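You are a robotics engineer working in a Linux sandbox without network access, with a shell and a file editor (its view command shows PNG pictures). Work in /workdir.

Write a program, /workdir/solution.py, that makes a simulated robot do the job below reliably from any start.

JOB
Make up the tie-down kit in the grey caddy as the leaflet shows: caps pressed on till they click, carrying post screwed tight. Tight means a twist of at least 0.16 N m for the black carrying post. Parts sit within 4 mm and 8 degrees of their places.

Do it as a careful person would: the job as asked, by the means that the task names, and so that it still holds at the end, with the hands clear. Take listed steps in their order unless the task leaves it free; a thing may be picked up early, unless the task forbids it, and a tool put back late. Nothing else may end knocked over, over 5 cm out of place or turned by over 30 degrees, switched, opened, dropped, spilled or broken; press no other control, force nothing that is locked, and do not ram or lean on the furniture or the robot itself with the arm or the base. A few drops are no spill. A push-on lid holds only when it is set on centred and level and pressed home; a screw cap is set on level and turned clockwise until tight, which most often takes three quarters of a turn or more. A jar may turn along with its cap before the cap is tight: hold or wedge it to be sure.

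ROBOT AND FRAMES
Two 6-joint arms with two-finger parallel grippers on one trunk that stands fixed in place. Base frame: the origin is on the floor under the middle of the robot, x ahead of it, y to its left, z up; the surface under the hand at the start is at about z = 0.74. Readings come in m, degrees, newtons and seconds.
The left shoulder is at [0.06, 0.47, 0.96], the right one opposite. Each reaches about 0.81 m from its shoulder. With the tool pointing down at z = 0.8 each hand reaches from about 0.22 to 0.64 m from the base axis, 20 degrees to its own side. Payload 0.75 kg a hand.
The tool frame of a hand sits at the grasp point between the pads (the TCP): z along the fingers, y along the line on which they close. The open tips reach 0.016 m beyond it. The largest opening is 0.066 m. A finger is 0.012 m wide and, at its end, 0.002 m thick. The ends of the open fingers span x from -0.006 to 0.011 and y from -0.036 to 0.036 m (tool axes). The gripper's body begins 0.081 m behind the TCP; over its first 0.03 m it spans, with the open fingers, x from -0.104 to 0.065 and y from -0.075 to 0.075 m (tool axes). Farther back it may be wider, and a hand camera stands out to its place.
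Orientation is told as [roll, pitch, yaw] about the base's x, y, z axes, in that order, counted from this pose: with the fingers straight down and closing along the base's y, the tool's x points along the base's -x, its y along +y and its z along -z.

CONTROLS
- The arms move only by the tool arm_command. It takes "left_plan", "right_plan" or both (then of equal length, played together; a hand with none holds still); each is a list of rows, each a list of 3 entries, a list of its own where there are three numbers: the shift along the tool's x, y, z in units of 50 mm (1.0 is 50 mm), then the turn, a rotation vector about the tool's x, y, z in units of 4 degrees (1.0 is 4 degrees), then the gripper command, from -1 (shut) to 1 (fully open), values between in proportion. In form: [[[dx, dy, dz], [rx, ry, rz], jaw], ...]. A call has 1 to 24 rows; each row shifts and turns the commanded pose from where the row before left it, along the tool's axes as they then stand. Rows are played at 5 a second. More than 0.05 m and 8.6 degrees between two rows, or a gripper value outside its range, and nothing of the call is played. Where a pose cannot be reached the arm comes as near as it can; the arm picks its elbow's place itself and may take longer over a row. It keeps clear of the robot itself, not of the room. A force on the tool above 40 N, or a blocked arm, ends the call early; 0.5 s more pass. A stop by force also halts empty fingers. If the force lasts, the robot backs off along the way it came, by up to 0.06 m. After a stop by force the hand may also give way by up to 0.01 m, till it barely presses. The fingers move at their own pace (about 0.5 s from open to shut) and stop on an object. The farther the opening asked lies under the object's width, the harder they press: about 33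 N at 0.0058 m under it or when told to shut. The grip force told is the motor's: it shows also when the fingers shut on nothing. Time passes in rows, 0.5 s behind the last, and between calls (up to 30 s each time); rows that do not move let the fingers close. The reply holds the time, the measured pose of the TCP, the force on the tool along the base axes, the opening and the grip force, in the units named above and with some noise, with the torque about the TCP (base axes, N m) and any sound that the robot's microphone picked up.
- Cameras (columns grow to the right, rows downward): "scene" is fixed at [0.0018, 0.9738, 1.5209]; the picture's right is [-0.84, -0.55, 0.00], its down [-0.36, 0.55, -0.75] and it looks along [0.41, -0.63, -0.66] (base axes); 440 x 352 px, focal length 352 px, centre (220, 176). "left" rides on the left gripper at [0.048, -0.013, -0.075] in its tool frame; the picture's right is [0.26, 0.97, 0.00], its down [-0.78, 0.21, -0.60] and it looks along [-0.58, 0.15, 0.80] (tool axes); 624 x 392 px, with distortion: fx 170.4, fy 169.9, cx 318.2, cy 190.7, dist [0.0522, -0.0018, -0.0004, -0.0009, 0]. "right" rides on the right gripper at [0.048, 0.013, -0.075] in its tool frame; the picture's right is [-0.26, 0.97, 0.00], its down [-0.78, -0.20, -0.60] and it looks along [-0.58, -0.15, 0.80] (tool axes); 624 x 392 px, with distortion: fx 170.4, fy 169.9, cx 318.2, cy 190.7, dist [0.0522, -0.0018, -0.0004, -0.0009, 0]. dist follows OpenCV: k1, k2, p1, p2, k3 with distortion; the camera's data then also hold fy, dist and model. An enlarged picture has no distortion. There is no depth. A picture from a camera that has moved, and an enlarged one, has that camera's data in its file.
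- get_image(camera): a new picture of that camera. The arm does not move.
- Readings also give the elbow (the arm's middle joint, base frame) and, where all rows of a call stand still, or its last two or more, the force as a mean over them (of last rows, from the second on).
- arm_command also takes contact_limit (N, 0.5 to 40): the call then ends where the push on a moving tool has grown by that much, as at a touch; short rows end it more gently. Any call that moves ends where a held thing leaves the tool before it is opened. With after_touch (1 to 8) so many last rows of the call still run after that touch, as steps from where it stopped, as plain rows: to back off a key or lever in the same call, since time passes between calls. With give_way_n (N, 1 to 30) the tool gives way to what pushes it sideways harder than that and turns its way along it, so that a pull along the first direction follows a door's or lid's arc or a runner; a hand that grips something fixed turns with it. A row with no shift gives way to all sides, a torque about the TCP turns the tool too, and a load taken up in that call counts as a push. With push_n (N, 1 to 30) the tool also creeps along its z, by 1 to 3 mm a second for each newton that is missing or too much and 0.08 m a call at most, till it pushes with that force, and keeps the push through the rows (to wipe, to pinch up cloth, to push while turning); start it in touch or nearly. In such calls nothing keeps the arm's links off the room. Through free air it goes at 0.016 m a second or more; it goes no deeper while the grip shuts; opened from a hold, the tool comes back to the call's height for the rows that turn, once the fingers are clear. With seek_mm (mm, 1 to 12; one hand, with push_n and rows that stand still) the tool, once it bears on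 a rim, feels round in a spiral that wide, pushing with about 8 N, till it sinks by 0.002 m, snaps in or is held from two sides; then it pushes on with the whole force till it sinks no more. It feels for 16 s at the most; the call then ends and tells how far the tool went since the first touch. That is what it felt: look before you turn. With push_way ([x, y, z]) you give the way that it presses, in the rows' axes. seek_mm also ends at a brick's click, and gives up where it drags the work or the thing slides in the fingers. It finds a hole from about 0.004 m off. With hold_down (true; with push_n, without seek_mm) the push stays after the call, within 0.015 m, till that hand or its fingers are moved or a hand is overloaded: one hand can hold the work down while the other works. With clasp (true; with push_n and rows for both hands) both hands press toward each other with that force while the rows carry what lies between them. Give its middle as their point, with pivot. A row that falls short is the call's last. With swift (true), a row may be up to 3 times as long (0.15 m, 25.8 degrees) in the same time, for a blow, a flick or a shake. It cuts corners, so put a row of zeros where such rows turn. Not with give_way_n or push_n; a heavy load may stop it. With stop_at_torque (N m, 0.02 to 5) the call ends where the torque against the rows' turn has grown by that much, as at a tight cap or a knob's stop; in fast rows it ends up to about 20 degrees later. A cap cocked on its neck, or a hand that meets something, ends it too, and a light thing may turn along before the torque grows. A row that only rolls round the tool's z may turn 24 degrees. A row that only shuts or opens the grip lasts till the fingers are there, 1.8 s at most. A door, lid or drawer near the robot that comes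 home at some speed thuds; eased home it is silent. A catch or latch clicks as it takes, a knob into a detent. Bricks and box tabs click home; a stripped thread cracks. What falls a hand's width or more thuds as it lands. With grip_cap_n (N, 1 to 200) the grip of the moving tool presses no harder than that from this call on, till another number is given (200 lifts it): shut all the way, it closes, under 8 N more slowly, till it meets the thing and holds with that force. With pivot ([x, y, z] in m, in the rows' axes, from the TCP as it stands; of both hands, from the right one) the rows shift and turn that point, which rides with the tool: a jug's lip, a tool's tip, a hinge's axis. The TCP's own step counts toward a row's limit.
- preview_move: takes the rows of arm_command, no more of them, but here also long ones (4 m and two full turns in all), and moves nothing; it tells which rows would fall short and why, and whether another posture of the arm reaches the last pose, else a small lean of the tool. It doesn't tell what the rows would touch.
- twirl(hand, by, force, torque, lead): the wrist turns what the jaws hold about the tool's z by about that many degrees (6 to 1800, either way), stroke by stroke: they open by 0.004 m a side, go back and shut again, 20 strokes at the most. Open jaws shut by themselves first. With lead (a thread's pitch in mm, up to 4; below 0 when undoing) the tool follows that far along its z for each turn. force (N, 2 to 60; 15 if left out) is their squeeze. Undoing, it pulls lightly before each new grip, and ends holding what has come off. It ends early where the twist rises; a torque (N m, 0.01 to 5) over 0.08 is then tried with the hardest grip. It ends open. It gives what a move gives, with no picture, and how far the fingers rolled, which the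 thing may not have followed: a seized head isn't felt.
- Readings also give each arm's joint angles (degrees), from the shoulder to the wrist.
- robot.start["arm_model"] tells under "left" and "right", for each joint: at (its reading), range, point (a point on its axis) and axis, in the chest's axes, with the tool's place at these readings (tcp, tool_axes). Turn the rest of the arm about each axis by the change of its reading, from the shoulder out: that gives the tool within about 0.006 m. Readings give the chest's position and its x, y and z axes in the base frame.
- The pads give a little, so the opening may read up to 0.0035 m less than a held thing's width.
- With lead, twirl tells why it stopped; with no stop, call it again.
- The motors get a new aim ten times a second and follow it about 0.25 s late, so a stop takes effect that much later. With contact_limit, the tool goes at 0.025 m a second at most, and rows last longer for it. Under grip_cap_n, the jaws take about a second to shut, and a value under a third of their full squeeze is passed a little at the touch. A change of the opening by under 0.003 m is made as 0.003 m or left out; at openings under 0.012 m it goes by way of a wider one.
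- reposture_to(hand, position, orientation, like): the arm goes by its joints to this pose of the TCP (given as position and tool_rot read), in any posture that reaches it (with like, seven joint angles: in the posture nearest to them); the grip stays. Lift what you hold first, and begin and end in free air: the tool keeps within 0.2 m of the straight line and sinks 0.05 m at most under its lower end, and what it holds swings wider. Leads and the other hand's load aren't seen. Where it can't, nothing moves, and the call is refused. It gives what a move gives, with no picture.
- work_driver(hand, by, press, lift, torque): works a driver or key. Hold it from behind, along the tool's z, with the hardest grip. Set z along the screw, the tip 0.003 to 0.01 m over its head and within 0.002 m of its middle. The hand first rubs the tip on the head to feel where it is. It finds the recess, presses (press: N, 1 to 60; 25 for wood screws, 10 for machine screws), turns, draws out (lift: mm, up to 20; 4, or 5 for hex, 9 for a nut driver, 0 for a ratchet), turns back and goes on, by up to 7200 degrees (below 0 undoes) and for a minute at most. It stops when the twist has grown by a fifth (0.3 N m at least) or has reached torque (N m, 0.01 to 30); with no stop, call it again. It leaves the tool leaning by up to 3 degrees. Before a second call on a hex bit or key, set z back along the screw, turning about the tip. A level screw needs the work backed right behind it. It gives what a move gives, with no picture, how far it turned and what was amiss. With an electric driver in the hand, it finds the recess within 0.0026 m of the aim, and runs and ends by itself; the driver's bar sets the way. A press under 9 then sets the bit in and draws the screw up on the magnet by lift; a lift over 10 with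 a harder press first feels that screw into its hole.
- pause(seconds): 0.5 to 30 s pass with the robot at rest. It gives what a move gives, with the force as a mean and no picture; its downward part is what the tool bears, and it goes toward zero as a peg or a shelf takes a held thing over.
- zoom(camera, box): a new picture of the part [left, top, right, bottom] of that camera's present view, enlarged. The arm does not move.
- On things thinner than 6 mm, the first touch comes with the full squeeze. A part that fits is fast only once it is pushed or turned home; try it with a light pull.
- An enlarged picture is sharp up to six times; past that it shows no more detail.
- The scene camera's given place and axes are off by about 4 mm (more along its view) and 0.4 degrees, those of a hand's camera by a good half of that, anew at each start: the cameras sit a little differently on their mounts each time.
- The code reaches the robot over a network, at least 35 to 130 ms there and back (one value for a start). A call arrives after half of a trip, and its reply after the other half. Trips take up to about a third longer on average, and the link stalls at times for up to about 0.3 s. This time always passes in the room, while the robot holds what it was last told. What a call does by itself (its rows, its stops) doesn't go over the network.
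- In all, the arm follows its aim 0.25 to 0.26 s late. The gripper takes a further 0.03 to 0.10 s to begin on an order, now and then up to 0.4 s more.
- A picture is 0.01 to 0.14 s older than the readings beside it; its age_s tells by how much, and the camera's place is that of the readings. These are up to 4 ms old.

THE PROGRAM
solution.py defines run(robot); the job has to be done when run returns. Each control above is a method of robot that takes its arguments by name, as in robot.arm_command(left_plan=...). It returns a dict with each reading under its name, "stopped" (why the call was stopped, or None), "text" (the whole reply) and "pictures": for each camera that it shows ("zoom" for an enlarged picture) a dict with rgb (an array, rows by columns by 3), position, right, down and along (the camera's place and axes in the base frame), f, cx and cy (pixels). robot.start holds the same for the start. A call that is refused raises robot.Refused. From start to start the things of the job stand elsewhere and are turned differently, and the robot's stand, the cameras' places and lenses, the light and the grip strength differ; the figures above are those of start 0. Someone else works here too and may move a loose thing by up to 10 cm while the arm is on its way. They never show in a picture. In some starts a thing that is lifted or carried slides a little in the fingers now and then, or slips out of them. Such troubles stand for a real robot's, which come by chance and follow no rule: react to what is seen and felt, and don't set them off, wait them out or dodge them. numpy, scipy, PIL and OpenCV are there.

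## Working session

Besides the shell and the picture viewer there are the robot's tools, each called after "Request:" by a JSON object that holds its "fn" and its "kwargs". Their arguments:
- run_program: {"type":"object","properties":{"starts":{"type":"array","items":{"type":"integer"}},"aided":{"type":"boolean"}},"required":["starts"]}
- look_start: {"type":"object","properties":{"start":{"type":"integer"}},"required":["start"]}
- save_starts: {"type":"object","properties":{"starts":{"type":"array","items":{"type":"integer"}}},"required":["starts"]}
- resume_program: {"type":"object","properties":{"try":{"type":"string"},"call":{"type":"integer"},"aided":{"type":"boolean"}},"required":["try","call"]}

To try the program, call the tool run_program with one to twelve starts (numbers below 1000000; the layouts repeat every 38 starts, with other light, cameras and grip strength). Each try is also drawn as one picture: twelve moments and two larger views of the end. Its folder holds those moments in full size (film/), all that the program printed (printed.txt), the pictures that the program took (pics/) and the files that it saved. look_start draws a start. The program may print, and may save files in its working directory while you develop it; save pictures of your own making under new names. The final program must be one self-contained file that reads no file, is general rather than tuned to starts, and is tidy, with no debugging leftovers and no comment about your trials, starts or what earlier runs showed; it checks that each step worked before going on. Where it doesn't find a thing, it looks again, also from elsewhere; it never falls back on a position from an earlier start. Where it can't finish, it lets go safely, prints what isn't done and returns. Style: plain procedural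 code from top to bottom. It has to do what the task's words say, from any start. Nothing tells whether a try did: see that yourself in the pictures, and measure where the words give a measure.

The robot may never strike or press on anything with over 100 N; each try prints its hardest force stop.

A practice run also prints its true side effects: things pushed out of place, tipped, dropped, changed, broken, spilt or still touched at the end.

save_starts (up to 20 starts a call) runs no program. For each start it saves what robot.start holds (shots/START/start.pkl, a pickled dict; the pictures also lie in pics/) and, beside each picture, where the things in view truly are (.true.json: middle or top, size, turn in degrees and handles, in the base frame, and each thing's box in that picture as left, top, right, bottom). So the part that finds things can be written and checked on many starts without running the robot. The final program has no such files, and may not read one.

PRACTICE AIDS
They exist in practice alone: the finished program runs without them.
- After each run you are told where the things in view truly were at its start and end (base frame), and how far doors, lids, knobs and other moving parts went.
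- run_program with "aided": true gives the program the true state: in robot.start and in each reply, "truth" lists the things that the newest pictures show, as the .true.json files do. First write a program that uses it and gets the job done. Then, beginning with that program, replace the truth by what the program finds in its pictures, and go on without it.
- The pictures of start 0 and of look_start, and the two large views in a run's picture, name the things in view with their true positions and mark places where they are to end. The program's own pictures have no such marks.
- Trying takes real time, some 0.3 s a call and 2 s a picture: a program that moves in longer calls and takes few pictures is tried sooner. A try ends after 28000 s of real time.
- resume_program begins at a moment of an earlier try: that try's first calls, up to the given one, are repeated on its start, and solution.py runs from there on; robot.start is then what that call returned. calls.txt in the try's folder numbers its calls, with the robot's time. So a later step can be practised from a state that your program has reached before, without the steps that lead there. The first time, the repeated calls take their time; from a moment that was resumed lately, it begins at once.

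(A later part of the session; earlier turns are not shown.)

```bash
cd /workdir; cat src/40_arm.py src/50_see.py
```

```text
# ---------------------------------------------------------------- the arms

UPPER_ARM, FOREARM, HAND = np.hypot(0.3, 0.05955), 0.3, 0.1997
CRANK = np.arctan2(0.05955, 0.3)
LIMITS = np.array([[-150, 150], [-60, 69.3], [26, 168], [-80, 80], [10, 123], [-172, 172]]) * DEG
LAG_GAIN = np.array([0.1, 0.3, 0.1, 0.1, 0.25, 0.1])

cell = {}
arms = {hand: {} for hand in HANDS}


class Trouble(Exception):
    """A step has failed; it may be tried again."""


def shoulder(hand):
    return np.array([0.06, 0.47 * SIDE[hand], 0.96])


def forward(hand, q):
    """The tool's pose, as the motors read it, for joint angles."""
    q = np.moveaxis(q, -1, 0)
    return (shift(*shoulder(hand)) @ spin(2, q[0]) @ spin(1, q[1] + CRANK) @ shift(0, 0, UPPER_ARM)
            @ spin(1, q[2] - CRANK) @ shift(0, 0, FOREARM) @ spin(2, q[3]) @ spin(1, q[4]) @ spin(2, q[5])
            @ shift(0, 0, HAND))


def backward(hand, T):
    """The joint angles for one or many poses; out of reach, the elbow comes out straight."""
    x, y, z = np.moveaxis(T[..., :3, 3] - HAND * T[..., :3, 2] - shoulder(hand), -1, 0)
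    waist, far, slope = np.arctan2(y, x), np.sqrt(x * x + y * y + z * z), np.arctan2(np.hypot(x, y), z)
    upper = slope - np.arccos(np.clip((UPPER_ARM ** 2 + far ** 2 - FOREARM ** 2) / (2 * UPPER_ARM * far), -1, 1))
    fore = slope + np.arccos(np.clip((FOREARM ** 2 + far ** 2 - UPPER_ARM ** 2) / (2 * FOREARM * far), -1, 1))
    M = spin(1, -fore) @ spin(2, -waist) @ T
    return np.stack([waist, upper - CRANK, fore - upper + CRANK, np.arctan2(M[..., 1, 2], M[..., 0, 2]),
                     np.arccos(np.clip(M[..., 2, 2], -1, 1)), np.arctan2(M[..., 2, 1], -M[..., 2, 0])], -1)


def true_tool(hand, q, errors=None):
    """Where the tool truly is. An arm's errors are a shift of its base, six joint offsets and a tool offset."""
    e = arms[hand]["errors"] if errors is None else errors
    return shift(*e[:3]) @ forward(hand, q + e[3:9]) @ nudge(e[9:])


def joints_for(hand, T):
    e = arms[hand]["errors"]
    return backward(hand, shift(*-e[:3]) @ T @ inv(nudge(e[9:]))) - e[3:9]


def tool(hand):
    return true_tool(hand, arms[hand]["q"])


def leeway(q):
    """The angle by which the joints keep within their limits."""
    return np.minimum(q - LIMITS[:, 0], LIMITS[:, 1] - q).min(-1)


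def within_limits(q):
    return np.clip(q, LIMITS[:, 0] - 0.6 * DEG, LIMITS[:, 1] + 0.6 * DEG)


def take_readings(reply):
    cell["heard"] += reply.get("heard", "")
    for hand in HANDS:
        if hand + "_position" in reply:
            T = shift(*reply[hand + "_position"])
            T[:3, :3] = Rotation.from_euler("xyz", reply[hand + "_tool_rot"], degrees=True).as_matrix()
            arms[hand].update(q=backward(hand, T @ DOWN), gap=reply[hand + "_finger_gap"],
                              borne=reply[hand + "_force"][2], twist=reply[hand + "_ft_torque"][2])
    return reply


def resync(hand, q=None):
    """Commands joint angles outright, by default those that the arm has, so that the command is known again."""
    q = arms[hand]["aim"] = arms[hand]["q"] if q is None else q
    T = forward(hand, q)
    like = np.insert(q * [-SIDE[hand], 1, 1, -SIDE[hand], 1, -SIDE[hand]], 2, 0) / DEG
    angles = Rotation.from_matrix((T @ DOWN)[:3, :3]).as_euler("xyz", degrees=True)
    with suppress(cell["robot"].Refused):
        take_readings(cell["robot"].reposture_to(hand=hand, position=list(T[:3, 3]), orientation=list(angles), like=list(like)))


def command(hand, aims, **options):
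    """Plays a list of commanded joint angles as rows. Returns why that was stopped, or None."""
    arm, rows = arms[hand], []
    jaw = float(np.clip(2 * arm["asked"] / OPEN - 1, -1, 1))
    for aim in aims:
        whole = offset(forward(hand, arm["aim"]), forward(hand, aim))
        pieces = int(max(norm(whole[:3]) / 0.048, norm(whole[3:]) / (8.3 * DEG))) + 1
        poses = forward(hand, np.linspace(arm["aim"], aim, pieces + 1))
        rows += [[list(step[:3] / 0.05), list(step[3:] / (4 * DEG)), jaw] for step in map(offset, poses, poses[1:])]
        arm["aim"] = aim
    for first in range(0, len(rows), 24):
        stopped = take_readings(cell["robot"].arm_command(**{hand + "_plan": rows[first:first + 24]}, **options))["stopped"]
        if stopped:
            resync(hand)
            return stopped
    return None


def lag(hand, q):
    """Reading minus command for joints that come to rest after a move backward (row 0) and forward (row 1)."""
    reach = norm(apply(forward(hand, q), np.array([0, 0, -0.1]))[:2] - shoulder(hand)[:2])
    usual = [[0.15, 0.3 + 4.9 * reach, 0.75, 0.1, 0.25, 0.2], [-0.15, 1.55 * reach - 0.45, -0.1, -0.05, -0.2, -0.2]]
    return np.array(usual) * DEG + arms[hand]["lag"]


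def follow(hand, path, gap=None, **options):
    """Leads the joints through a list of angles, with each command ahead by what friction and weight take off it.

    Only a stop that the options ask for may end it sooner without Trouble.
    """
    arm = arms[hand]
    arm["asked"] = arm["asked"] if gap is None else gap
    start = reached = arm["q"]
    aims, ways = [], np.zeros(6, int)
    for q in within_limits(np.array(path)):
        moving = np.abs(q - reached) > 0.06 * DEG
        ways = np.where(moving, q > reached, ways)
        reached = np.where(moving, q, reached)
        aims.append(np.where(reached != start, q - lag(hand, q)[ways, range(6)], arm["aim"]))
    stopped = command(hand, aims, **options)
    if stopped and (not options or "left the tool" in stopped):
        raise Trouble(f"the {hand} arm was {stopped}")
    if not options:
        surprise = arm["q"] - arm["aim"] - lag(hand, arm["q"])[ways, range(6)]
        arm["lag"][ways, range(6)] += LAG_GAIN * np.clip(surprise, -0.5 * DEG, 0.5 * DEG) * (reached != start)


def eased(length):
    """Fractions of a way that takes this many rows at full speed, with a soft start and a soft end."""
    n = int(length * 1.3) + 2
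    speed = np.minimum(1, np.minimum(np.arange(n) + 1, (n - np.arange(n) - 0.6) * 0.7) / 2)
    return np.cumsum(speed) / speed.sum()


def line(hand, A, B, step=0.03):
    """Joint angles along the straight way between two poses of the tool."""
    d = offset(A, B)
    fractions = eased(max(norm(d[:3]) / step, norm(d[3:]) / (7 * DEG)))
    return list(joints_for(hand, np.array([A @ nudge(d * t) for t in fractions])))


def sweep(hand, a, b):
    """Joint angles along the even way between two postures."""
    far = norm(forward(hand, a)[:3, 3] - forward(hand, b)[:3, 3])
    return [a + (b - a) * t for t in eased(max(far / 0.035, np.abs(b - a).max() / (7.5 * DEG)))]


def move(hand, goal, gap=None, step=0.03, **options):
    follow(hand, line(hand, tool(hand), goal, step), gap, **options)


def align(hand, goal, within):
    """Moves to a pose a little lower, and puts the tool right again while the readings show it too far aside."""
    move(hand, goal, step=0.008)
    for _ in range(2):
        if apart(tool(hand), goal) > within:
            move(hand, raised(goal, min(0, tool(hand)[2, 3] - goal[2, 3]) - 0.5 * MM))


def lower(hand, goal):
    """Goes straight down to a pose, or till something bears the tool."""
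    for stops in range(8):
        before = tool(hand)[2, 3] - goal[2, 3]
        move(hand, raised(goal, max(0, before - 0.02)), step=0.005, contact_limit=12)
        after = tool(hand)[2, 3] - goal[2, 3]
        if after < 1.5 * MM or stops and after > before - 2 * MM:
            break


def roll(hand, angle, pace):
    """Turns only the last joint, to this angle and by so much a row."""
    q = arms[hand]["q"]
    follow(hand, [np.r_[q[:5], a] for a in np.linspace(q[5], angle, int(abs(angle - q[5]) / pace) + 2)[1:]])


def wind(hand, rows, pace, **options):
    """Pushes lightly with the shut hand while it rolls clockwise by so much a row. Returns whether nothing stopped it."""
    plan = [[[0, 0, 0], [0, 0, pace / (4 * DEG)], -1]] * rows
    return not take_readings(cell["robot"].arm_command(**{hand + "_plan": plan}, push_n=8, **options))["stopped"]


def bear_down(hand, touch):
    """Presses down ever harder, till a snap is heard; each step also takes back what the joints have given sideways."""
    arm = arms[hand]
    for _ in range(30):
        if "snap" in cell["heard"] or arm["borne"] > 36 or tool(hand)[2, 3] < touch[2, 3] - 10 * MM:
            return
        goal = raised(touch, tool(hand)[2, 3] - touch[2, 3] - 1.2 * MM)
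        if command(hand, [arm["aim"] + 0.8 * (joints_for(hand, goal) - arm["q"])]):
            return


def stay(hand, rows=1, gap=None):
    """Lets the arm come to rest, or the fingers move."""
    follow(hand, [arms[hand]["q"]] * rows, gap)

# ---------------------------------------------------------------- pictures, the caddy and the arms' errors

GRID = 0.004
BIN_HEIGHT = 0.138
LIP, PLATE = 0.177, 0.6
ORIGIN = np.array([0.0, -0.8])
PLACES = np.stack(np.meshgrid(np.arange(250), np.arange(500), indexing="ij"), -1) * GRID + ORIGIN
ERROR_SPREAD = np.r_[np.array([2, 2, 3]) * MM, np.array([0.5, 1, 1, 2, 2, 4]) * DEG, spread(1.5, 0.8)]
SLOTS = {"left": np.r_[0:15, 30:33], "right": np.r_[15:33]}

loose = []
doubtful = []
seated = []


def given_pose(pic):
    T = shift(*pic["position"])
    T[:3, :3] = Rotation.from_matrix(np.stack([pic["right"], pic["down"], pic["along"]], 1)).as_matrix()
    return T


def look(hand, point=None, zoom=1.0):
    """A picture without distortion from a hand's camera, enlarged round a point of the room."""
    arm = arms[hand]
    half = np.array(arm["lens"]["rgb"].shape[1::-1]) / 2
    middle = half
    if point is not None:
        X = apply(inv(tool(hand) @ arm["mount"]), np.asarray(point))
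        middle = pixels(arm["lens"], X * [1, 1, 1 / (1 + 0.05 * (X[0] ** 2 + X[1] ** 2) / X[2] ** 2)])
    middle = np.clip(middle, half / zoom, 2 * half - half / zoom)
    box = [int(round(v)) for v in np.r_[middle - half / zoom, middle + half / zoom]]
    pic = dict(cell["robot"].zoom(camera=hand, box=box)["pictures"]["zoom"], hand=hand, gap=arm["gap"], load=arm["load"])
    pic["q"] = arm["q"] = backward(hand, given_pose(pic) @ inv(arm["given mount"]))
    pic["smooth"] = cv2.GaussianBlur(pic["rgb"].astype(np.float32), (0, 0), 0.7)
    return pic


def camera(pic):
    return true_tool(pic["hand"], pic["q"]) @ arms[pic["hand"]]["mount"]


def hidden(pic, things=(), with_load=True):
    """What the hand's fingers and their load hide, and these things, each given as (kind, pose in the room)."""
    hand, view = inv(arms[pic["hand"]]["mount"]), inv(camera(pic))
    mask = paint(pic, blank(pic), finger_solids(pic["gap"]), hand)
    if with_load and pic["load"]:
        paint(pic, mask, SOLIDS[pic["load"]["kind"]], hand @ pic["load"]["held"])
    for kind, pose in things:
        paint(pic, mask, SOLIDS[kind], view @ pose)
    return grown(mask, 2 + int(pic["f"] / 130))


def screened(pic, kind, T):
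    """What the fingers and the things on the map of heights hide of a part at the pose T (camera frame)."""
    C, mask = camera(pic), blank(pic)
    points, u, _ = edges(pic, PATTERNS[kind], T, mask)
    X = apply(C @ T, points)[:, None]
    sight = X + (C[:3, 3] - X) * np.linspace(0.03, 0.8, 80)[:, None]
    behind = (sight[..., 2] - TABLE < height_at("heights", sight) - 2 * MM).any(1)
    mask[tuple(np.round(u[behind, ::-1]).astype(int).T)] = 1
    return grown(mask, 7) | hidden(pic, with_load=False)


def in_caddy(caddy):
    return [(kind, caddy @ seat) for kind, seat in seated]


def all_pixels(rows, columns):
    return np.indices((rows, columns))[::-1].transpose(1, 2, 0)


def behind_plate(pic):
    """What the plate hides on which the arms stand; its lip juts out a little above the table."""
    heights = np.minimum([0.033, 0.103], camera(pic)[2, 3] - TABLE - 0.03)
    spots = np.array([on_table(pic, all_pixels(*blank(pic).shape), height) for height in heights])
    return ((spots[..., 0] < LIP + 6 * MM) & (np.abs(spots[..., 1]) < PLATE)).any(0)


def mat_shades(pic):
    """The colour that bare mat would have at each pixel; it is dim along the plate's lip."""
    usual = arms[pic["hand"]]["mat"]
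    x, y, _ = np.moveaxis(on_table(pic, all_pixels(*blank(pic).shape)), -1, 0)
    r, g, _ = np.moveaxis(pic["smooth"] / usual, -1, 0)
    mat = (r < 1.12 * g) & (g < 1.1) & (x < LIP + 0.06) & (np.abs(y) < PLATE - 0.04) & (hidden(pic) == 0) & ~behind_plate(pic)
    samples = [(strip, pic["smooth"][mat][np.abs(x[mat] - strip) < 0.003]) for strip in LIP + np.arange(-0.03, 0.06, 0.005)]
    strips, shades = zip(*[(strip, np.median(rgb, 0)) for strip, rgb in samples if len(rgb) > 40], (LIP + 0.06, usual))
    dim = np.dstack([np.interp(x, strips, channel) for channel in np.transpose(shades)])
    return usual + (dim - usual) * np.clip((PLATE + 0.02 - np.abs(y[..., None])) / 0.06, 0, 1)


def colours(pic):
    """Masks of the mat and of what may be each kind of part, by their colours against the mat's."""
    if "colours" not in pic:
        r, g, b = np.moveaxis(np.log((pic["smooth"] + 8) / (mat_shades(pic) + 8)), -1, 0)
        red, blue = r - g, b - g
        mat = (np.abs(red) < 0.1) & (np.abs(blue) < 0.1) & (g > -0.75)
        plain = ~mat & (np.abs(red - 0.15) < 0.25) & (np.abs(blue - 0.1) < 0.25)
        dark, orange = plain & (g < -0.55), blue < 0.1 - 0.25 * red
        pic["colours"] = {"mat": mat, "buckle": plain, "guard": dark, "post": dark, "lever": plain & (g < -0.35),
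                          "black": plain & (g < -1.15), "guard top": plain & (red > 0.13), "sheen": plain & (g < 0), "blue": blue > 0.42,
                          "hook": (red > 0.5) & ~orange, "cap": (red > 0.55) & orange,
                          "yellow": (red > 0.15) & (red <= 0.55) & (blue < -0.4)}
    return pic["colours"]


def mat_colour(pics):
    rgb = np.vstack([pic["smooth"][::3, ::3].reshape(-1, 3) for pic in pics])
    return np.median(rgb[(rgb[:, 1] > 1.1 * rgb[:, 0]) & (rgb[:, 1] > 1.03 * rgb[:, 2]) & (rgb[:, 1] > 50)], 0)


def lifted(pic, mask, points):
    """A picture's mask at points of the room; 0 outside the view."""
    X = apply(inv(camera(pic)), points)
    u = np.clip(pixels(pic, X), -10, 2000).astype(np.float32)
    return cv2.remap(mask.astype(np.float32), u[..., 0], u[..., 1], cv2.INTER_LINEAR) * (X[..., 2] > 0.01)


def on_table(pic, u, height=0.0):
    C = camera(pic)
    ray = rays(pic, np.asarray(u, float)) @ C[:3, :3].T
    return C[:3, 3] + ray * (TABLE + height - C[2, 3]) / np.minimum(ray[..., 2:], -0.01)


def votes(pics, colour, height=0.0):
    """For each place of a level plane: how many pictures show it, and how many show this colour there."""
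    points = np.dstack([PLACES, np.full(PLACES.shape[:2], TABLE + height)])
    shown, coloured = np.zeros((2,) + PLACES.shape[:2], np.float32)
    for pic in pics:
        clear = hidden(pic) == 0
        shown += lifted(pic, clear, points)
        coloured += lifted(pic, clear & colours(pic)[colour], points)
    return shown, coloured


def calibrate_fingers(pics):
    """Moves the camera's place on its hand to where the open fingertips show in these pictures."""
< truncated lines 337-522 >
    """The best score, kind and pose for what lies near a place of the table."""
    lens, found = camera(pic)[:3, 3], []
    for kind in kinds:
        scores, sights = match(pic, place, kind, poses or lying(kind), reach)
        best = scores.argmax()
        x, y, _ = lens + sights[best] * (place[2] - lens[2]) / sights[best, 2]
        found.append((scores[best], kind, shift(x, y, TABLE) @ (poses or lying(kind))[best]))
    return max(found, key=lambda result: result[0])


def recheck(pic, part, reach):
    """Matches a part again as it lies; returns the score and the pose."""
    place = centre(part["kind"], part["pose"])
    return recognise(pic, place, [part["kind"]], [shift(*-place[:2], -TABLE) @ part["pose"]], reach)[::2]


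def grain(pic, place):
    """The size of a pixel at a place."""
    sight = place - camera(pic)[:3, 3]
    depth = max(sight @ camera(pic)[:3, 2], 0.01)
    return depth / pic["f"] * np.sqrt(depth / norm(sight))


def patches(pic, kind, known):
    """The places on the table of patches in a kind's colour that the known parts don't explain."""
    rest = colours(pic)[kind] & pic["clear"] & (hidden(pic, [(part["kind"], part["pose"]) for part in known]) == 0)
    rest = cv2.morphologyEx(rest.astype(np.uint8), cv2.MORPH_OPEN, np.ones((2, 2), np.uint8))
    found = [(stats[4], on_table(pic, middle, 0.012)) for stats, middle in zip(*cv2.connectedComponentsWithStats(rest)[2:])]
    return [place for area, place in found[1:]
            if 2e-4 < area * grain(pic, place) ** 2 < 8e-3 and grain(pic, place) < 0.003 and map_value("table", place)]


def gap_between(part, other):
    return norm(centre(part["kind"], part["pose"]) - centre(other["kind"], other["pose"]))


def in_sight(pic, part):
    return lifted(pic, pic["clear"], apply(part["pose"], POINTS[part["kind"]])[None]).mean() > 0.85


def in_plate(part):
    """Whether a part would reach into the plate, so that it can't be there."""
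    x, y, z = apply(part["pose"], POINTS[part["kind"]]).T
    return ((x < LIP - 6 * MM) & (np.abs(y) < PLATE - 0.04) & (z > TABLE + 0.038)).any()


def parts_in(pic):
    """The loose parts that a picture seems to show on the table. One that is largely hidden there counts for less."""
    found = []
    for kinds in (["hook"], ["blue"], ["yellow"], ["cap"], PLAIN, PLAIN):
        for place in patches(pic, kinds[0], found):
            score, kind, pose = recognise(pic, place, kinds)
            part = {"kind": kind, "pose": pose, "score": score, "stray": False}
            if score > 0.5 and not in_plate(part) and all(gap_between(part, other) > 0.02 for other in found):
                found.append(dict(part, score=score if in_sight(pic, part) else 0.75 * score))
    return found


def misses(kind, place):
    """The poses near a place in which a part of this kind was reached for in vain."""
    return [part["pose"] for part in cell["misses"] if part["kind"] == kind and norm(centre(kind, part["pose"]) - place) < 0.03]


def support(part, pics):
    """How well the pictures that show a part's place agree with it, the nearer ones first."""
    place, weights, scores = centre(part["kind"], part["pose"]), [0.02], [part["score"]]
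    for pic in pics:
        if in_sight(pic, part) and grain(pic, place) < 0.003:
            weights.append((0.3 / norm(place - camera(pic)[:3, 3])) ** 4)
            scores.append(recheck(pic, part, 7)[0])
    return np.average(scores, weights=weights) * 0.8 ** len(misses(part["kind"], place))


def overlap(part, other):
    """Whether two parts of much the same colour can't both be where they seem to be."""
    if not alike(part["kind"], other["kind"]):
        return False
    hulls = [cv2.convexHull(apply(p["pose"], POINTS[p["kind"]])[:, :2].astype(np.float32) / MM) for p in (part, other)]
    shared = cv2.intersectConvexConvex(*hulls)[0] / min(map(cv2.contourArea, hulls))
    return shared > 0.3 or gap_between(part, other) < 0.04


def missing(kind):
    """How many parts of a kind are neither in the caddy, nor in a hand, nor known to lie somewhere."""
    known = [part["kind"] for part in loose] + [arms[hand]["load"]["kind"] for hand in HANDS if arms[hand]["load"]]
    return sum(wanted == kind for wanted, _ in SEATS[len(seated):]) - known.count(kind)


def forget(part):
    loose[:] = [other for other in loose if other is not part]


def note_parts(pics):
    """Renews the list of loose parts with what these pictures show.

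    It holds no more of a kind than the kit needs; the rest is doubtful, and the hands only keep clear of it.
    """
    for pic in pics:
        set_aside_known(pic)
    candidates = [part for pic in pics for part in parts_in(pic)] + loose + doubtful
    for part in candidates:
        part["score"] = support(part, pics)
    candidates.sort(key=lambda part: -part["score"])
    loose[:] = doubtful[:] = []
    for part in candidates:
        if part["score"] > 0.35 and missing(part["kind"]) > 0 and not any(overlap(part, other) for other in loose):
            loose.append(part)
    for part in candidates:
        if part["score"] > (0.45 if part["kind"] == "guard" else 0.55) and not any(overlap(part, other) for other in loose + doubtful):
            doubtful.append(part)


def tumbled_at(pics, place, kind, before):
    """The score and the pose of a part that lies any way up near a place; before is its pose when last seen."""
    poses = np.array(tumbled(kind))
    axes, propped = poses[:, :3, 2], over_caddy(place, 0.035) or any(apart(shift(*place), part["pose"]) < 0.06 for part in loose)
    prior = 0.02 * axes @ before[:3, 2] - 3 * placed(poses, MIDDLES[kind][None])[:, 0, 2]
    prior -= prior.max() + 0.12 * (np.abs(np.abs(axes[:, 2]) - 0.5) < 0.49) * (not propped)
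    prior -= 0.06 * sum(np.abs(axes @ pose[:3, 2]) > 0.9 for pose in misses(kind, place))
    likely = np.argsort(-match(pics[0], place, kind, poses)[0] - prior)[:250]
    scores, sights = map(np.array, zip(*[match(pic, place, kind, poses[likely]) for pic in pics]))
    best = (scores.mean(0) + prior[likely]).argmax()
    across = [np.eye(3) - np.outer(sight, sight) / (sight @ sight) for sight in sights[:, best]]
    lenses = [camera(pic)[:3, 3] for pic in pics]
    meet = np.linalg.solve(sum(across) + 0.001 * np.eye(3), sum(map(np.dot, across, lenses)) + 0.001 * place)
    floor = FLOOR * MM * over_caddy(meet, -0.005)
    height = meet[2] - place[2] if meet[2] - place[2] > floor + 6 * MM else floor
    scatter = max(norm(A @ (meet - lens)) for A, lens in zip(across, lenses))
    return scores[:, best].mean() - 10 * scatter, shift(*meet[:2], TABLE + height) @ poses[likely[best]]


def find_stray(pics, kind, before):
    """Searches for a part that may have fallen, also in the caddy, and adds it to the loose parts."""
    found, tried = [], []
    for pic in pics:
        set_aside_known(pic, kind)
    places = [place for pic in pics for place in patches(pic, "lever" if kind == "buckle" else kind, loose)]
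    for place in sorted(places, key=lambda place: norm(place - before[:3, 3]) + 0.3 * (not map_value("was bare", place))):
        views = [pic for pic in pics if lifted(pic, hidden(pic) == 0, place + ring(0, 0, 0, 15)[None]).mean() > 0.8]
        if len(tried) < 8 and len(views) > 1 and all(norm(place - other) > 0.03 for other in tried):
            tried.append(place)
            score, pose = tumbled_at(sorted(views, key=lambda pic: grain(pic, place))[:3], place, kind, before)
            score -= 0.15 * (not map_value("was bare", centre(kind, pose)))
            ready = np.sin(lean_of(kind, pose)) < 0.3 and not over_caddy(centre(kind, pose), 0.012)
            part = {"kind": kind, "pose": laid_flat(kind, pose) if ready else pose, "score": score, "stray": not ready}
            if score > 0.45 and all(gap_between(part, other) > 0.02 for other in loose if alike(kind, other["kind"])):
                found.append(part)
    if found and missing(kind) > 0:
        loose.append(max(found, key=lambda part: part["score"]))


def slot_ahead(pic, T):
    """Above 0 where a buckle fitted at T lies the right way round: its slot's end differs in colour from the lever."""
    ends = []
    for y in (0, 15, -15):
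        points = np.array([[(x, y + along, 12) for x in range(-8, 9, 2)] for along in range(-4, 5)]) * MM
        r, g, b = np.log(sample(pic["smooth"], pixels(pic, apply(T, points))).reshape(-1, 3).T + 8)
        ends.append(np.stack([3 * (r - g), 3 * (b - g), g], 1))
    lever = np.median(ends[0], 0)
    return norm(ends[1] - lever, axis=1).mean() - norm(ends[2] - lever, axis=1).mean()


def fit_buckle(pic, near, cover, sigma):
    """Fits a buckle on the mat, turned any way, by its outline, its bright bars and its dark lever."""
    shifts, fits = grid(1.5 * MM, *[(near[:3, axis], -0.012, 0.012) for axis in (0, 1)]), []
    for start in scan(pic, "buckle top", near @ spin(2, np.arange(0, 360, 10) * DEG), shifts, cover, 2.0)[:4]:
        for way in fit(pic, "buckle top", start, cover, sigma, (6, 4, 2.5))[0] @ spin(2, np.array([0, np.pi])):
            T, found, _ = fit(pic, "buckle", way, cover, sigma / [2, 2, 1, 1, 1, 2], (4, 2.5, 2))
            others = sum(fit(pic, kind, T, cover, spread(0.7, 0.5), (3, 2))[1] for kind in ("buckle top", "lever"))
            fits.append((found + others + 0.3 * slot_ahead(pic, T), T, found))
    return max(fits, key=lambda result: result[0])[1:]


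def laid_flat(kind, pose):
    """The nearest pose in which the part rests on the table."""
    rest = max(RESTS[kind], key=lambda rest: rest[2, :3] @ pose[2, :3])
    turn = (pose @ inv(rest))[:2, :2]
    level = flat(0, 0, TABLE, np.arctan2(turn[1, 0] - turn[0, 1], turn[0, 0] + turn[1, 1])) @ rest
    return shift(*(centre(kind, pose) - centre(kind, level))[:2], 0) @ level


def shows_underside(pic, kind, T):
    """Whether a cap fitted at T shows its hole, or a buckle a bright plate instead of its dark lever."""
    spots = {"cap": (ring(0, 0, 14.5, 2, 8), ring(0, 0, 14.5, 9, 16)),
             "buckle": (ring(0, -3, 12.5, 6, 12), np.vstack([rect(0, 0, 13.7, 15.1, y) for y in (3, 9, 15)]))}[kind]
    inner, outer = (np.median(sample(pic["smooth"], pixels(pic, apply(T, points))[None]).sum(-1)) for points in spots)
    return (inner < 0.72 * outer) == (kind == "cap")


def facets(kind):
    """The turns about its axis that change a part's outline, though they don't matter."""
    return spin(2, np.array([0, 15, 30] if kind == "post" else [0]) * DEG)


def guess_pose(pic, place, kind, poses):
    """The score and the pose of the best match near a place, and once more from there if that is some way off."""
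    score, _, pose = recognise(pic, place, [kind], poses)
    if score > 0.2 and norm(centre(kind, pose) - place) > 0.02:
        score, _, pose = recognise(pic, centre(kind, pose), [kind], poses)
    return score, pose


def fit_lying(pic, kind, pose):
    """Fits a part that rests on the table at about this pose; returns it in the camera's frame, and the share found."""
    view, cover = inv(camera(pic)), hidden(pic) | pic["plate"]
    sigma = np.r_[5 * MM, 5 * MM, 1.5 * MM, 0.5 * DEG, 0.5 * DEG, 8 * DEG]
    if kind == "buckle":
        return fit_buckle(pic, view @ pose, cover, sigma)
    kind = "guard top" if kind == "guard" else kind
    middle, starts = shift(*centre(kind, pose)), [view @ pose]
    if kind == "post":
        poses = view @ middle @ spin(2, np.arange(-9, 10, 3) * DEG) @ inv(middle) @ pose
        shifts = grid(1.5 * MM, *[(view[:3, axis], -0.024, 0.024) for axis in (0, 1)])
        starts += scan(pic, kind, poses, shifts, cover, 2.5)[:1]
    return best_fit(fit(pic, kind, start @ turn, cover, sigma, (10, 7, 4, 2.5, 2), inv(pose @ turn) @ middle)
                    for start in starts for turn in facets(kind))[:2]


def measure(pic, part):
    """Renews a part that should rest on the table by its edges. Returns its pose as this hand sees it, or None."""
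    kind, poses, results = part["kind"], lying(part["kind"]), []
    looks = {"guard": [("guard top", poses), (kind, poses)], "post": [(kind, poses[:1]), (kind, poses[1:])],
             "hook": [(kind, poses + [grounded("hook", pose @ FLIPS["hook"]) for pose in lying("hook")])]}
    set_aside_known(pic)
    pic["shared"] = 0.8 * (kind == "post")
    for shape, ways in looks.get(kind, [(kind, poses)]):
        score, pose = guess_pose(pic, centre(shape, part["pose"]), shape, ways)
        if score > 0.35 and (kind != "buckle" or score > recognise(pic, centre(kind, pose), PLAIN)[0] - 0.08):
            results.append((score, *fit_lying(pic, kind, pose)))
    if not results:
        return None
    _, T, found = max(results, key=lambda result: result[0] + 2.5 * result[2])
    score = max(result[0] for result in results)
    if kind in ("buckle", "cap") and kind in cell["fallen"] and score > 0.55 and shows_underside(pic, kind, T):
        T, found = T @ FLIPS[kind], max(found, score)
    if found < {"cap": 0.5, "post": 0.52, "guard": 0.15}.get(kind, 0.25) or score + found < 0.9:
        return None
    pose = camera(pic) @ T
    stray = pose[2, 2] < -0.5
    part.update(pose=pose if stray else laid_flat(kind, pose), score=max(score, found), stray=stray)
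    return raised(part["pose"], (centre(kind, pose) - centre(kind, part["pose"]))[2])


def inspect(hand, part):
    """A loose part's pose as this hand finds it in a close picture; None if it isn't where it was.

    A stray is found by its outline alone, and so is a part whose edges have failed to show several times.
    """
    place = centre(part["kind"], part["pose"])
    pic = look(hand, place, 1.9)
    if not part["stray"]:
        pose = measure(pic, part)
        if pose is not None or len(misses(part["kind"], place)) < 2:
            return pose
    set_aside_known(pic, part["kind"])
    score, pose = recheck(pic, part, 10)
    if score < (0.35 if part["stray"] else 0.55):
        return None
    part.update(pose=pose, stray=True)
    return pose


def map_value(name, points):
    index = np.clip(np.round((points[..., :2] - ORIGIN) / GRID).astype(int), 0, np.array(PLACES.shape[:2]) - 1)
    return cell[name][index[..., 0], index[..., 1]]


def large_patches(mask):
    mask = cv2.morphologyEx(mask.astype(np.uint8), cv2.MORPH_OPEN, np.ones((3, 3), np.uint8))
    _, labels, stats, _ = cv2.connectedComponentsWithStats(mask)
    return (stats[labels, 4] > 300) & (labels > 0)


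def map_table(pics):
    """The table is the hull of the bare mat. What stands on it is in the hands' way, also the blue bin's wide rim."""
    cell["bare"] = large_patches(votes(pics, "mat")[1] > 0.8)
    hull = cv2.convexHull(cv2.findNonZero(cell["bare"].astype(np.uint8)))
    cell["table"] = cv2.fillConvexPoly(np.zeros(PLACES.shape[:2], np.uint8), hull, 1)
    shown, blue = votes(pics, "blue", BIN_HEIGHT - 0.015)
    cell["bin"] = grown(large_patches((shown > 1.5) & (blue > 0.7 * shown) & ~cell["bare"]).astype(np.uint8), 5)
```

```bash
cd /workdir; sed -n 136,325p src/50_see.py
```

```text
def calibrate_fingers(pics):
    """Moves the camera's place on its hand to where the open fingertips show in these pictures."""
    arm = arms[pics[0]["hand"]]
    given, fits = inv(arm["given mount"]), []
    shifts = grid(1.2 * MM, *[(np.eye(3)[axis], -mm * MM, mm * MM) for axis, mm in enumerate((8, 8, 16))])
    for pic in pics:
        T = scan(pic, "finger", [given], shifts, blank(pic), 3.0)[0]
        cover = grown(paint(pic, blank(pic), finger_solids(OPEN)[2:], T), int(pic["f"] / 12))
        fits.append(fit(pic, "finger", T, cover, spread(4, 0.05), (12, 8, 5, 3, 2)))
    best = max(found for _, found, _ in fits)
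    arm["mount"][:3, 3] = np.median([inv(T)[:3, 3] for T, found, _ in fits if found >= 0.85 * best], 0)


def caddy_pose():
    x, y, yaw = cell["state"][30:]
    return flat(x, y, TABLE, yaw)


def over_caddy(place, margin=0.0):
    return (np.abs(apply(inv(caddy_pose()), place)[..., :2]) < np.array([0.16, 0.1]) + margin).all(-1)


def doubt_caddy(mm, degrees):
    cell["covariance"][30:, 30:] += np.diag([mm * MM, mm * MM, degrees * DEG]) ** 2


def expected_caddy(pic, x):
    """The caddy in the camera's frame for a guess of this arm's errors and of the caddy's place, and its slopes."""
    def pose(v):
        return inv(true_tool(pic["hand"], pic["q"], v[:15]) @ arms[pic["hand"]]["mount"]) @ flat(v[15], v[16], TABLE, v[17])
    T = pose(x)
    return T, np.array([offset(T, pose(x + step)) for step in np.eye(18) * 1e-5]).T / 1e-5


def learn(pic, T, info):
    """A Kalman step on the arms' errors and the caddy's place. A sighting that doesn't agree is turned down."""
    slots, start, P = SLOTS[pic["hand"]], cell["state"], cell["covariance"]
    noise = adjoint(inv(T)) * spread(0.6, 0.2)
    noise = noise @ noise.T + 2 * inv(info + np.diag(spread(50, 10) ** -2))
    x = start
    for _ in range(3):
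        expected, H = expected_caddy(pic, x[slots])
        miss = offset(expected, T) + H @ (x - start)[slots]
        S = H @ P[np.ix_(slots, slots)] @ H.T + noise
        gain = P[:, slots] @ H.T @ inv(S)
        x = start + gain @ miss
    if miss @ inv(S) @ miss > 40:
        return False
    cell["state"][:], cell["covariance"] = x, P - gain @ S @ gain.T
    return True


def sight_caddy(pic, pose, rough, things=()):
    """Fits the caddy near a pose of the room; returns it in the camera's frame, the share found and the information."""
    view = inv(camera(pic))
    cover = hidden(pic, in_caddy(pose) + list(things))
    about_lens = shift(*inv(view @ pose)[:3, 3])
    if not rough:
        sigma = np.r_[4 * MM, 4 * MM, 1.2 * MM, 0.35 * DEG, 0.35 * DEG, 1.5 * DEG]
        return fit(pic, "caddy", view @ pose, cover, sigma, (10, 6, 4, 2.5, 2), about_lens)
    poses = [view @ pose @ spin(2, turn * DEG) for turn in range(-8, 9, 2)]
    step = max(1 * MM, 1.5 * norm((view @ pose)[:3, 3]) / pic["f"])
    shifts = grid(step, *[(view[:3, axis], -0.035, 0.035) for axis in (0, 1)])
    T = scan(pic, "caddy", poses, shifts, cover, 1.5)[0]
    return fit(pic, "caddy", T, cover, spread(20, 4), (12, 8, 6, 4, 2.5, 2))


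def share_in_view(pic, caddy):
    """The share of the caddy that a picture shows from high enough above."""
    points = apply(caddy, CADDY_POINTS)
    sight = camera(pic)[:3, 3] - points
    return (lifted(pic, hidden(pic) == 0, points[None]) * (sight[:, 2] > 0.42 * norm(sight, axis=1))).mean()


def right_way_round(pic, T):
    """By how much the ribs and pegs fit a picture better with the caddy at T (camera frame) than turned about."""
    pattern = [], marks(1.5, RIBS_AND_PEGS)
    found = [fit(pic, "caddy", pose, hidden(pic), spread(1, 0.3), (3, 2), pattern=pattern)[1] for pose in (T, T @ spin(2, np.pi))]
    return found[0] - found[1]


def locate_caddy(pics):
    """Searches wide pictures for a patch of the caddy's size with mat round it, and fits the caddy there."""
    shown, bare = votes(pics, "mat")
    filled = (shown - 2 * bare) / (shown + 0.2)
    best = (-np.inf,)
    for yaw in cell["state"][32] + np.arange(-88, 92, 4) * DEG:
        spots = np.abs((np.indices((111, 111)).transpose(1, 2, 0) - 55) * GRID @ spin(2, yaw)[:2, :2])
        beyond = (spots - [0.162, 0.102]).max(2)
        inside, rim = (beyond < 0) & (beyond > -0.04), (beyond > 0.006) & (beyond < 0.03)
        scores = cv2.filter2D(filled, -1, (inside / inside.sum() - rim / rim.sum()).astype(np.float32),
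                              borderType=cv2.BORDER_CONSTANT)
        best = max(best, (scores.max(), *PLACES.reshape(-1, 2)[scores.argmax()], yaw))
    _, x, y, yaw = best
    pose = flat(x, y, TABLE, yaw)
    views = sorted(pics, key=lambda pic: -share_in_view(pic, pose))[:4]
    sightings = [(pic, *sight_caddy(pic, pose, True)) for pic in views if share_in_view(pic, pose) > 0.35]
    if not seated and sum(right_way_round(pic, T) for pic, T, _, _ in sightings) < 0:
        yaw += np.pi
        sightings = [(pic, *sight_caddy(pic, flat(x, y, TABLE, yaw), True)) for pic, _, _, _ in sightings]
    enough = max([0.45] + [found - 0.2 for _, _, found, _ in sightings])
    good = [sighting for sighting in sightings if sighting[2] > enough]
    if good:
        cell["state"][30:] = x, y, yaw
        doubt_caddy(40, 10)
    return any([learn(pic, T, info) for pic, T, _, info in good])


# ---------------------------------------------------------------- loose parts

def centre(kind, pose):
    return apply(pose, MIDDLES[kind])


def grounded(kind, pose):
    """A pose shifted so that the part's middle is over the origin and its lowest point at z = 0."""
    return shift(*-centre(kind, pose)[:2], -apply(pose, POINTS[kind])[:, 2].min()) @ pose


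@cache
def lying(kind):
    """The poses in which a part may stand ready on a floor."""
    return [grounded(kind, spin(2, yaw * DEG) @ rest) for rest in RESTS[kind]
            for yaw in range(0, 180 if kind == "buckle" else 360, 360 if kind in ROUND + ("post",) and rest[2, 2] > 0.9 else 10)]


@cache
def tumbled(kind):
    """Poses turned every way, about 15 degrees apart; guards and coils are the same upside down."""
    return [grounded(kind, spin(2, yaw * DEG) @ spin(0, lean * DEG) @ spin(2, 2 * np.pi * way / ways))
            for lean in range(0, 91 if kind in ("guard", "blue", "yellow") else 181, 15) for yaw in range(0, 360, 15)
            for ways in [1 if kind in ROUND + ("post",) else round(23 * np.sin(lean * DEG)) + 1] for way in range(ways)]


def lean_of(kind, poses):
    """The angle by which a part is tipped from the way it should lie."""
    lean = np.arccos(np.clip(poses[..., 2, 2], -1, 1))
    if kind == "post":
        return np.minimum(lean, np.abs(lean - np.pi / 2))
    return np.minimum(lean, np.pi - lean) if kind in ("guard", "blue", "yellow") else lean


def set_aside_known(pic, stray=None):
    """Marks what the robot and the caddy hide as no evidence. The kind of a stray may lie in the caddy or on its like."""
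    things = in_caddy(caddy_pose())
    if stray:
        things = [(kind, pose) for kind, pose in things if alike(kind, stray)] + [("fittings", caddy_pose())] * (stray in PLAIN)
    things += [("caddy", caddy_pose())] * (not stray)
    plate, cover = behind_plate(pic), hidden(pic, things)
    if pic["load"]:
        cover |= grown(colours(pic)[pic["load"]["kind"]].astype(np.uint8), 2)
    pic.update(clear=(cover == 0) & ~plate, plate=plate, shared=0.4 * bool(stray))


def alike(kind, other):
    return kind == other or kind in PLAIN and other in PLAIN


def match(pic, place, kind, poses, reach=20):
    """Lays a part's outline, for each of these poses on the table under a place, best on the colours near that place.

    Returns the scores, and for each pose the line of sight on which the place would then lie.
    """
    C = camera(pic)
    ahead = (place - C[:3, 3]) / norm(place - C[:3, 3])
    V = C @ nudge(np.r_[0, 0, 0, Rotation.align_vectors([C[:3, :3].T @ ahead], [[0, 0, 1]])[0].as_rotvec()])
    narrow = {"f": norm(place - C[:3, 3]) / (1.5 * MM), "cx": 45, "cy": 45}
    points = apply(V, rays(narrow, all_pixels(90 + 2 * reach, 90 + 2 * reach) - reach))
    kind = "lever" if kind == "buckle" and over_caddy(place, 0.02) else kind
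    own = lifted(pic, np.where(pic["plate"], 0.4, colours(pic)[kind] * np.maximum(pic["clear"], pic["shared"])), points)
    beside = lifted(pic, colours(pic)[kind] & pic["clear"], points)
    if kind in PLAIN and not over_caddy(place, 0.02):
        beside = lifted(pic, ~colours(pic)["mat"] & pic["clear"], points)
        own = np.maximum(own, 0.8 * lifted(pic, colours(pic)["sheen"] & pic["clear"], points))
    if kind == "buckle":
        own = own - 0.4 * lifted(pic, colours(pic)["black"] & pic["clear"], points)
    scores, sights = [], []
    for pose in poses:
        body = paint(narrow, np.zeros((90, 90), np.uint8), SOLIDS[kind], inv(V) @ shift(*place[:2], TABLE) @ pose)
        rim = grown(body, 4) - grown(body, 1)
        fits = (cv2.matchTemplate(own, body / np.float32(body.sum() + 1e-6), cv2.TM_CCORR)
                - cv2.matchTemplate(beside, rim / np.float32(rim.sum() + 1e-6), cv2.TM_CCORR))
        scores.append(fits.max())
        sights.append(np.unravel_index(fits.argmax(), fits.shape)[::-1])
    return np.array(scores), rays(narrow, np.array(sights) - reach + 44.5) @ V[:3, :3].T


def recognise(pic, place, kinds, poses=None, reach=20):
    """The best score, kind and pose for what lies near a place of the table."""
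    lens, found = camera(pic)[:3, 3], []
```

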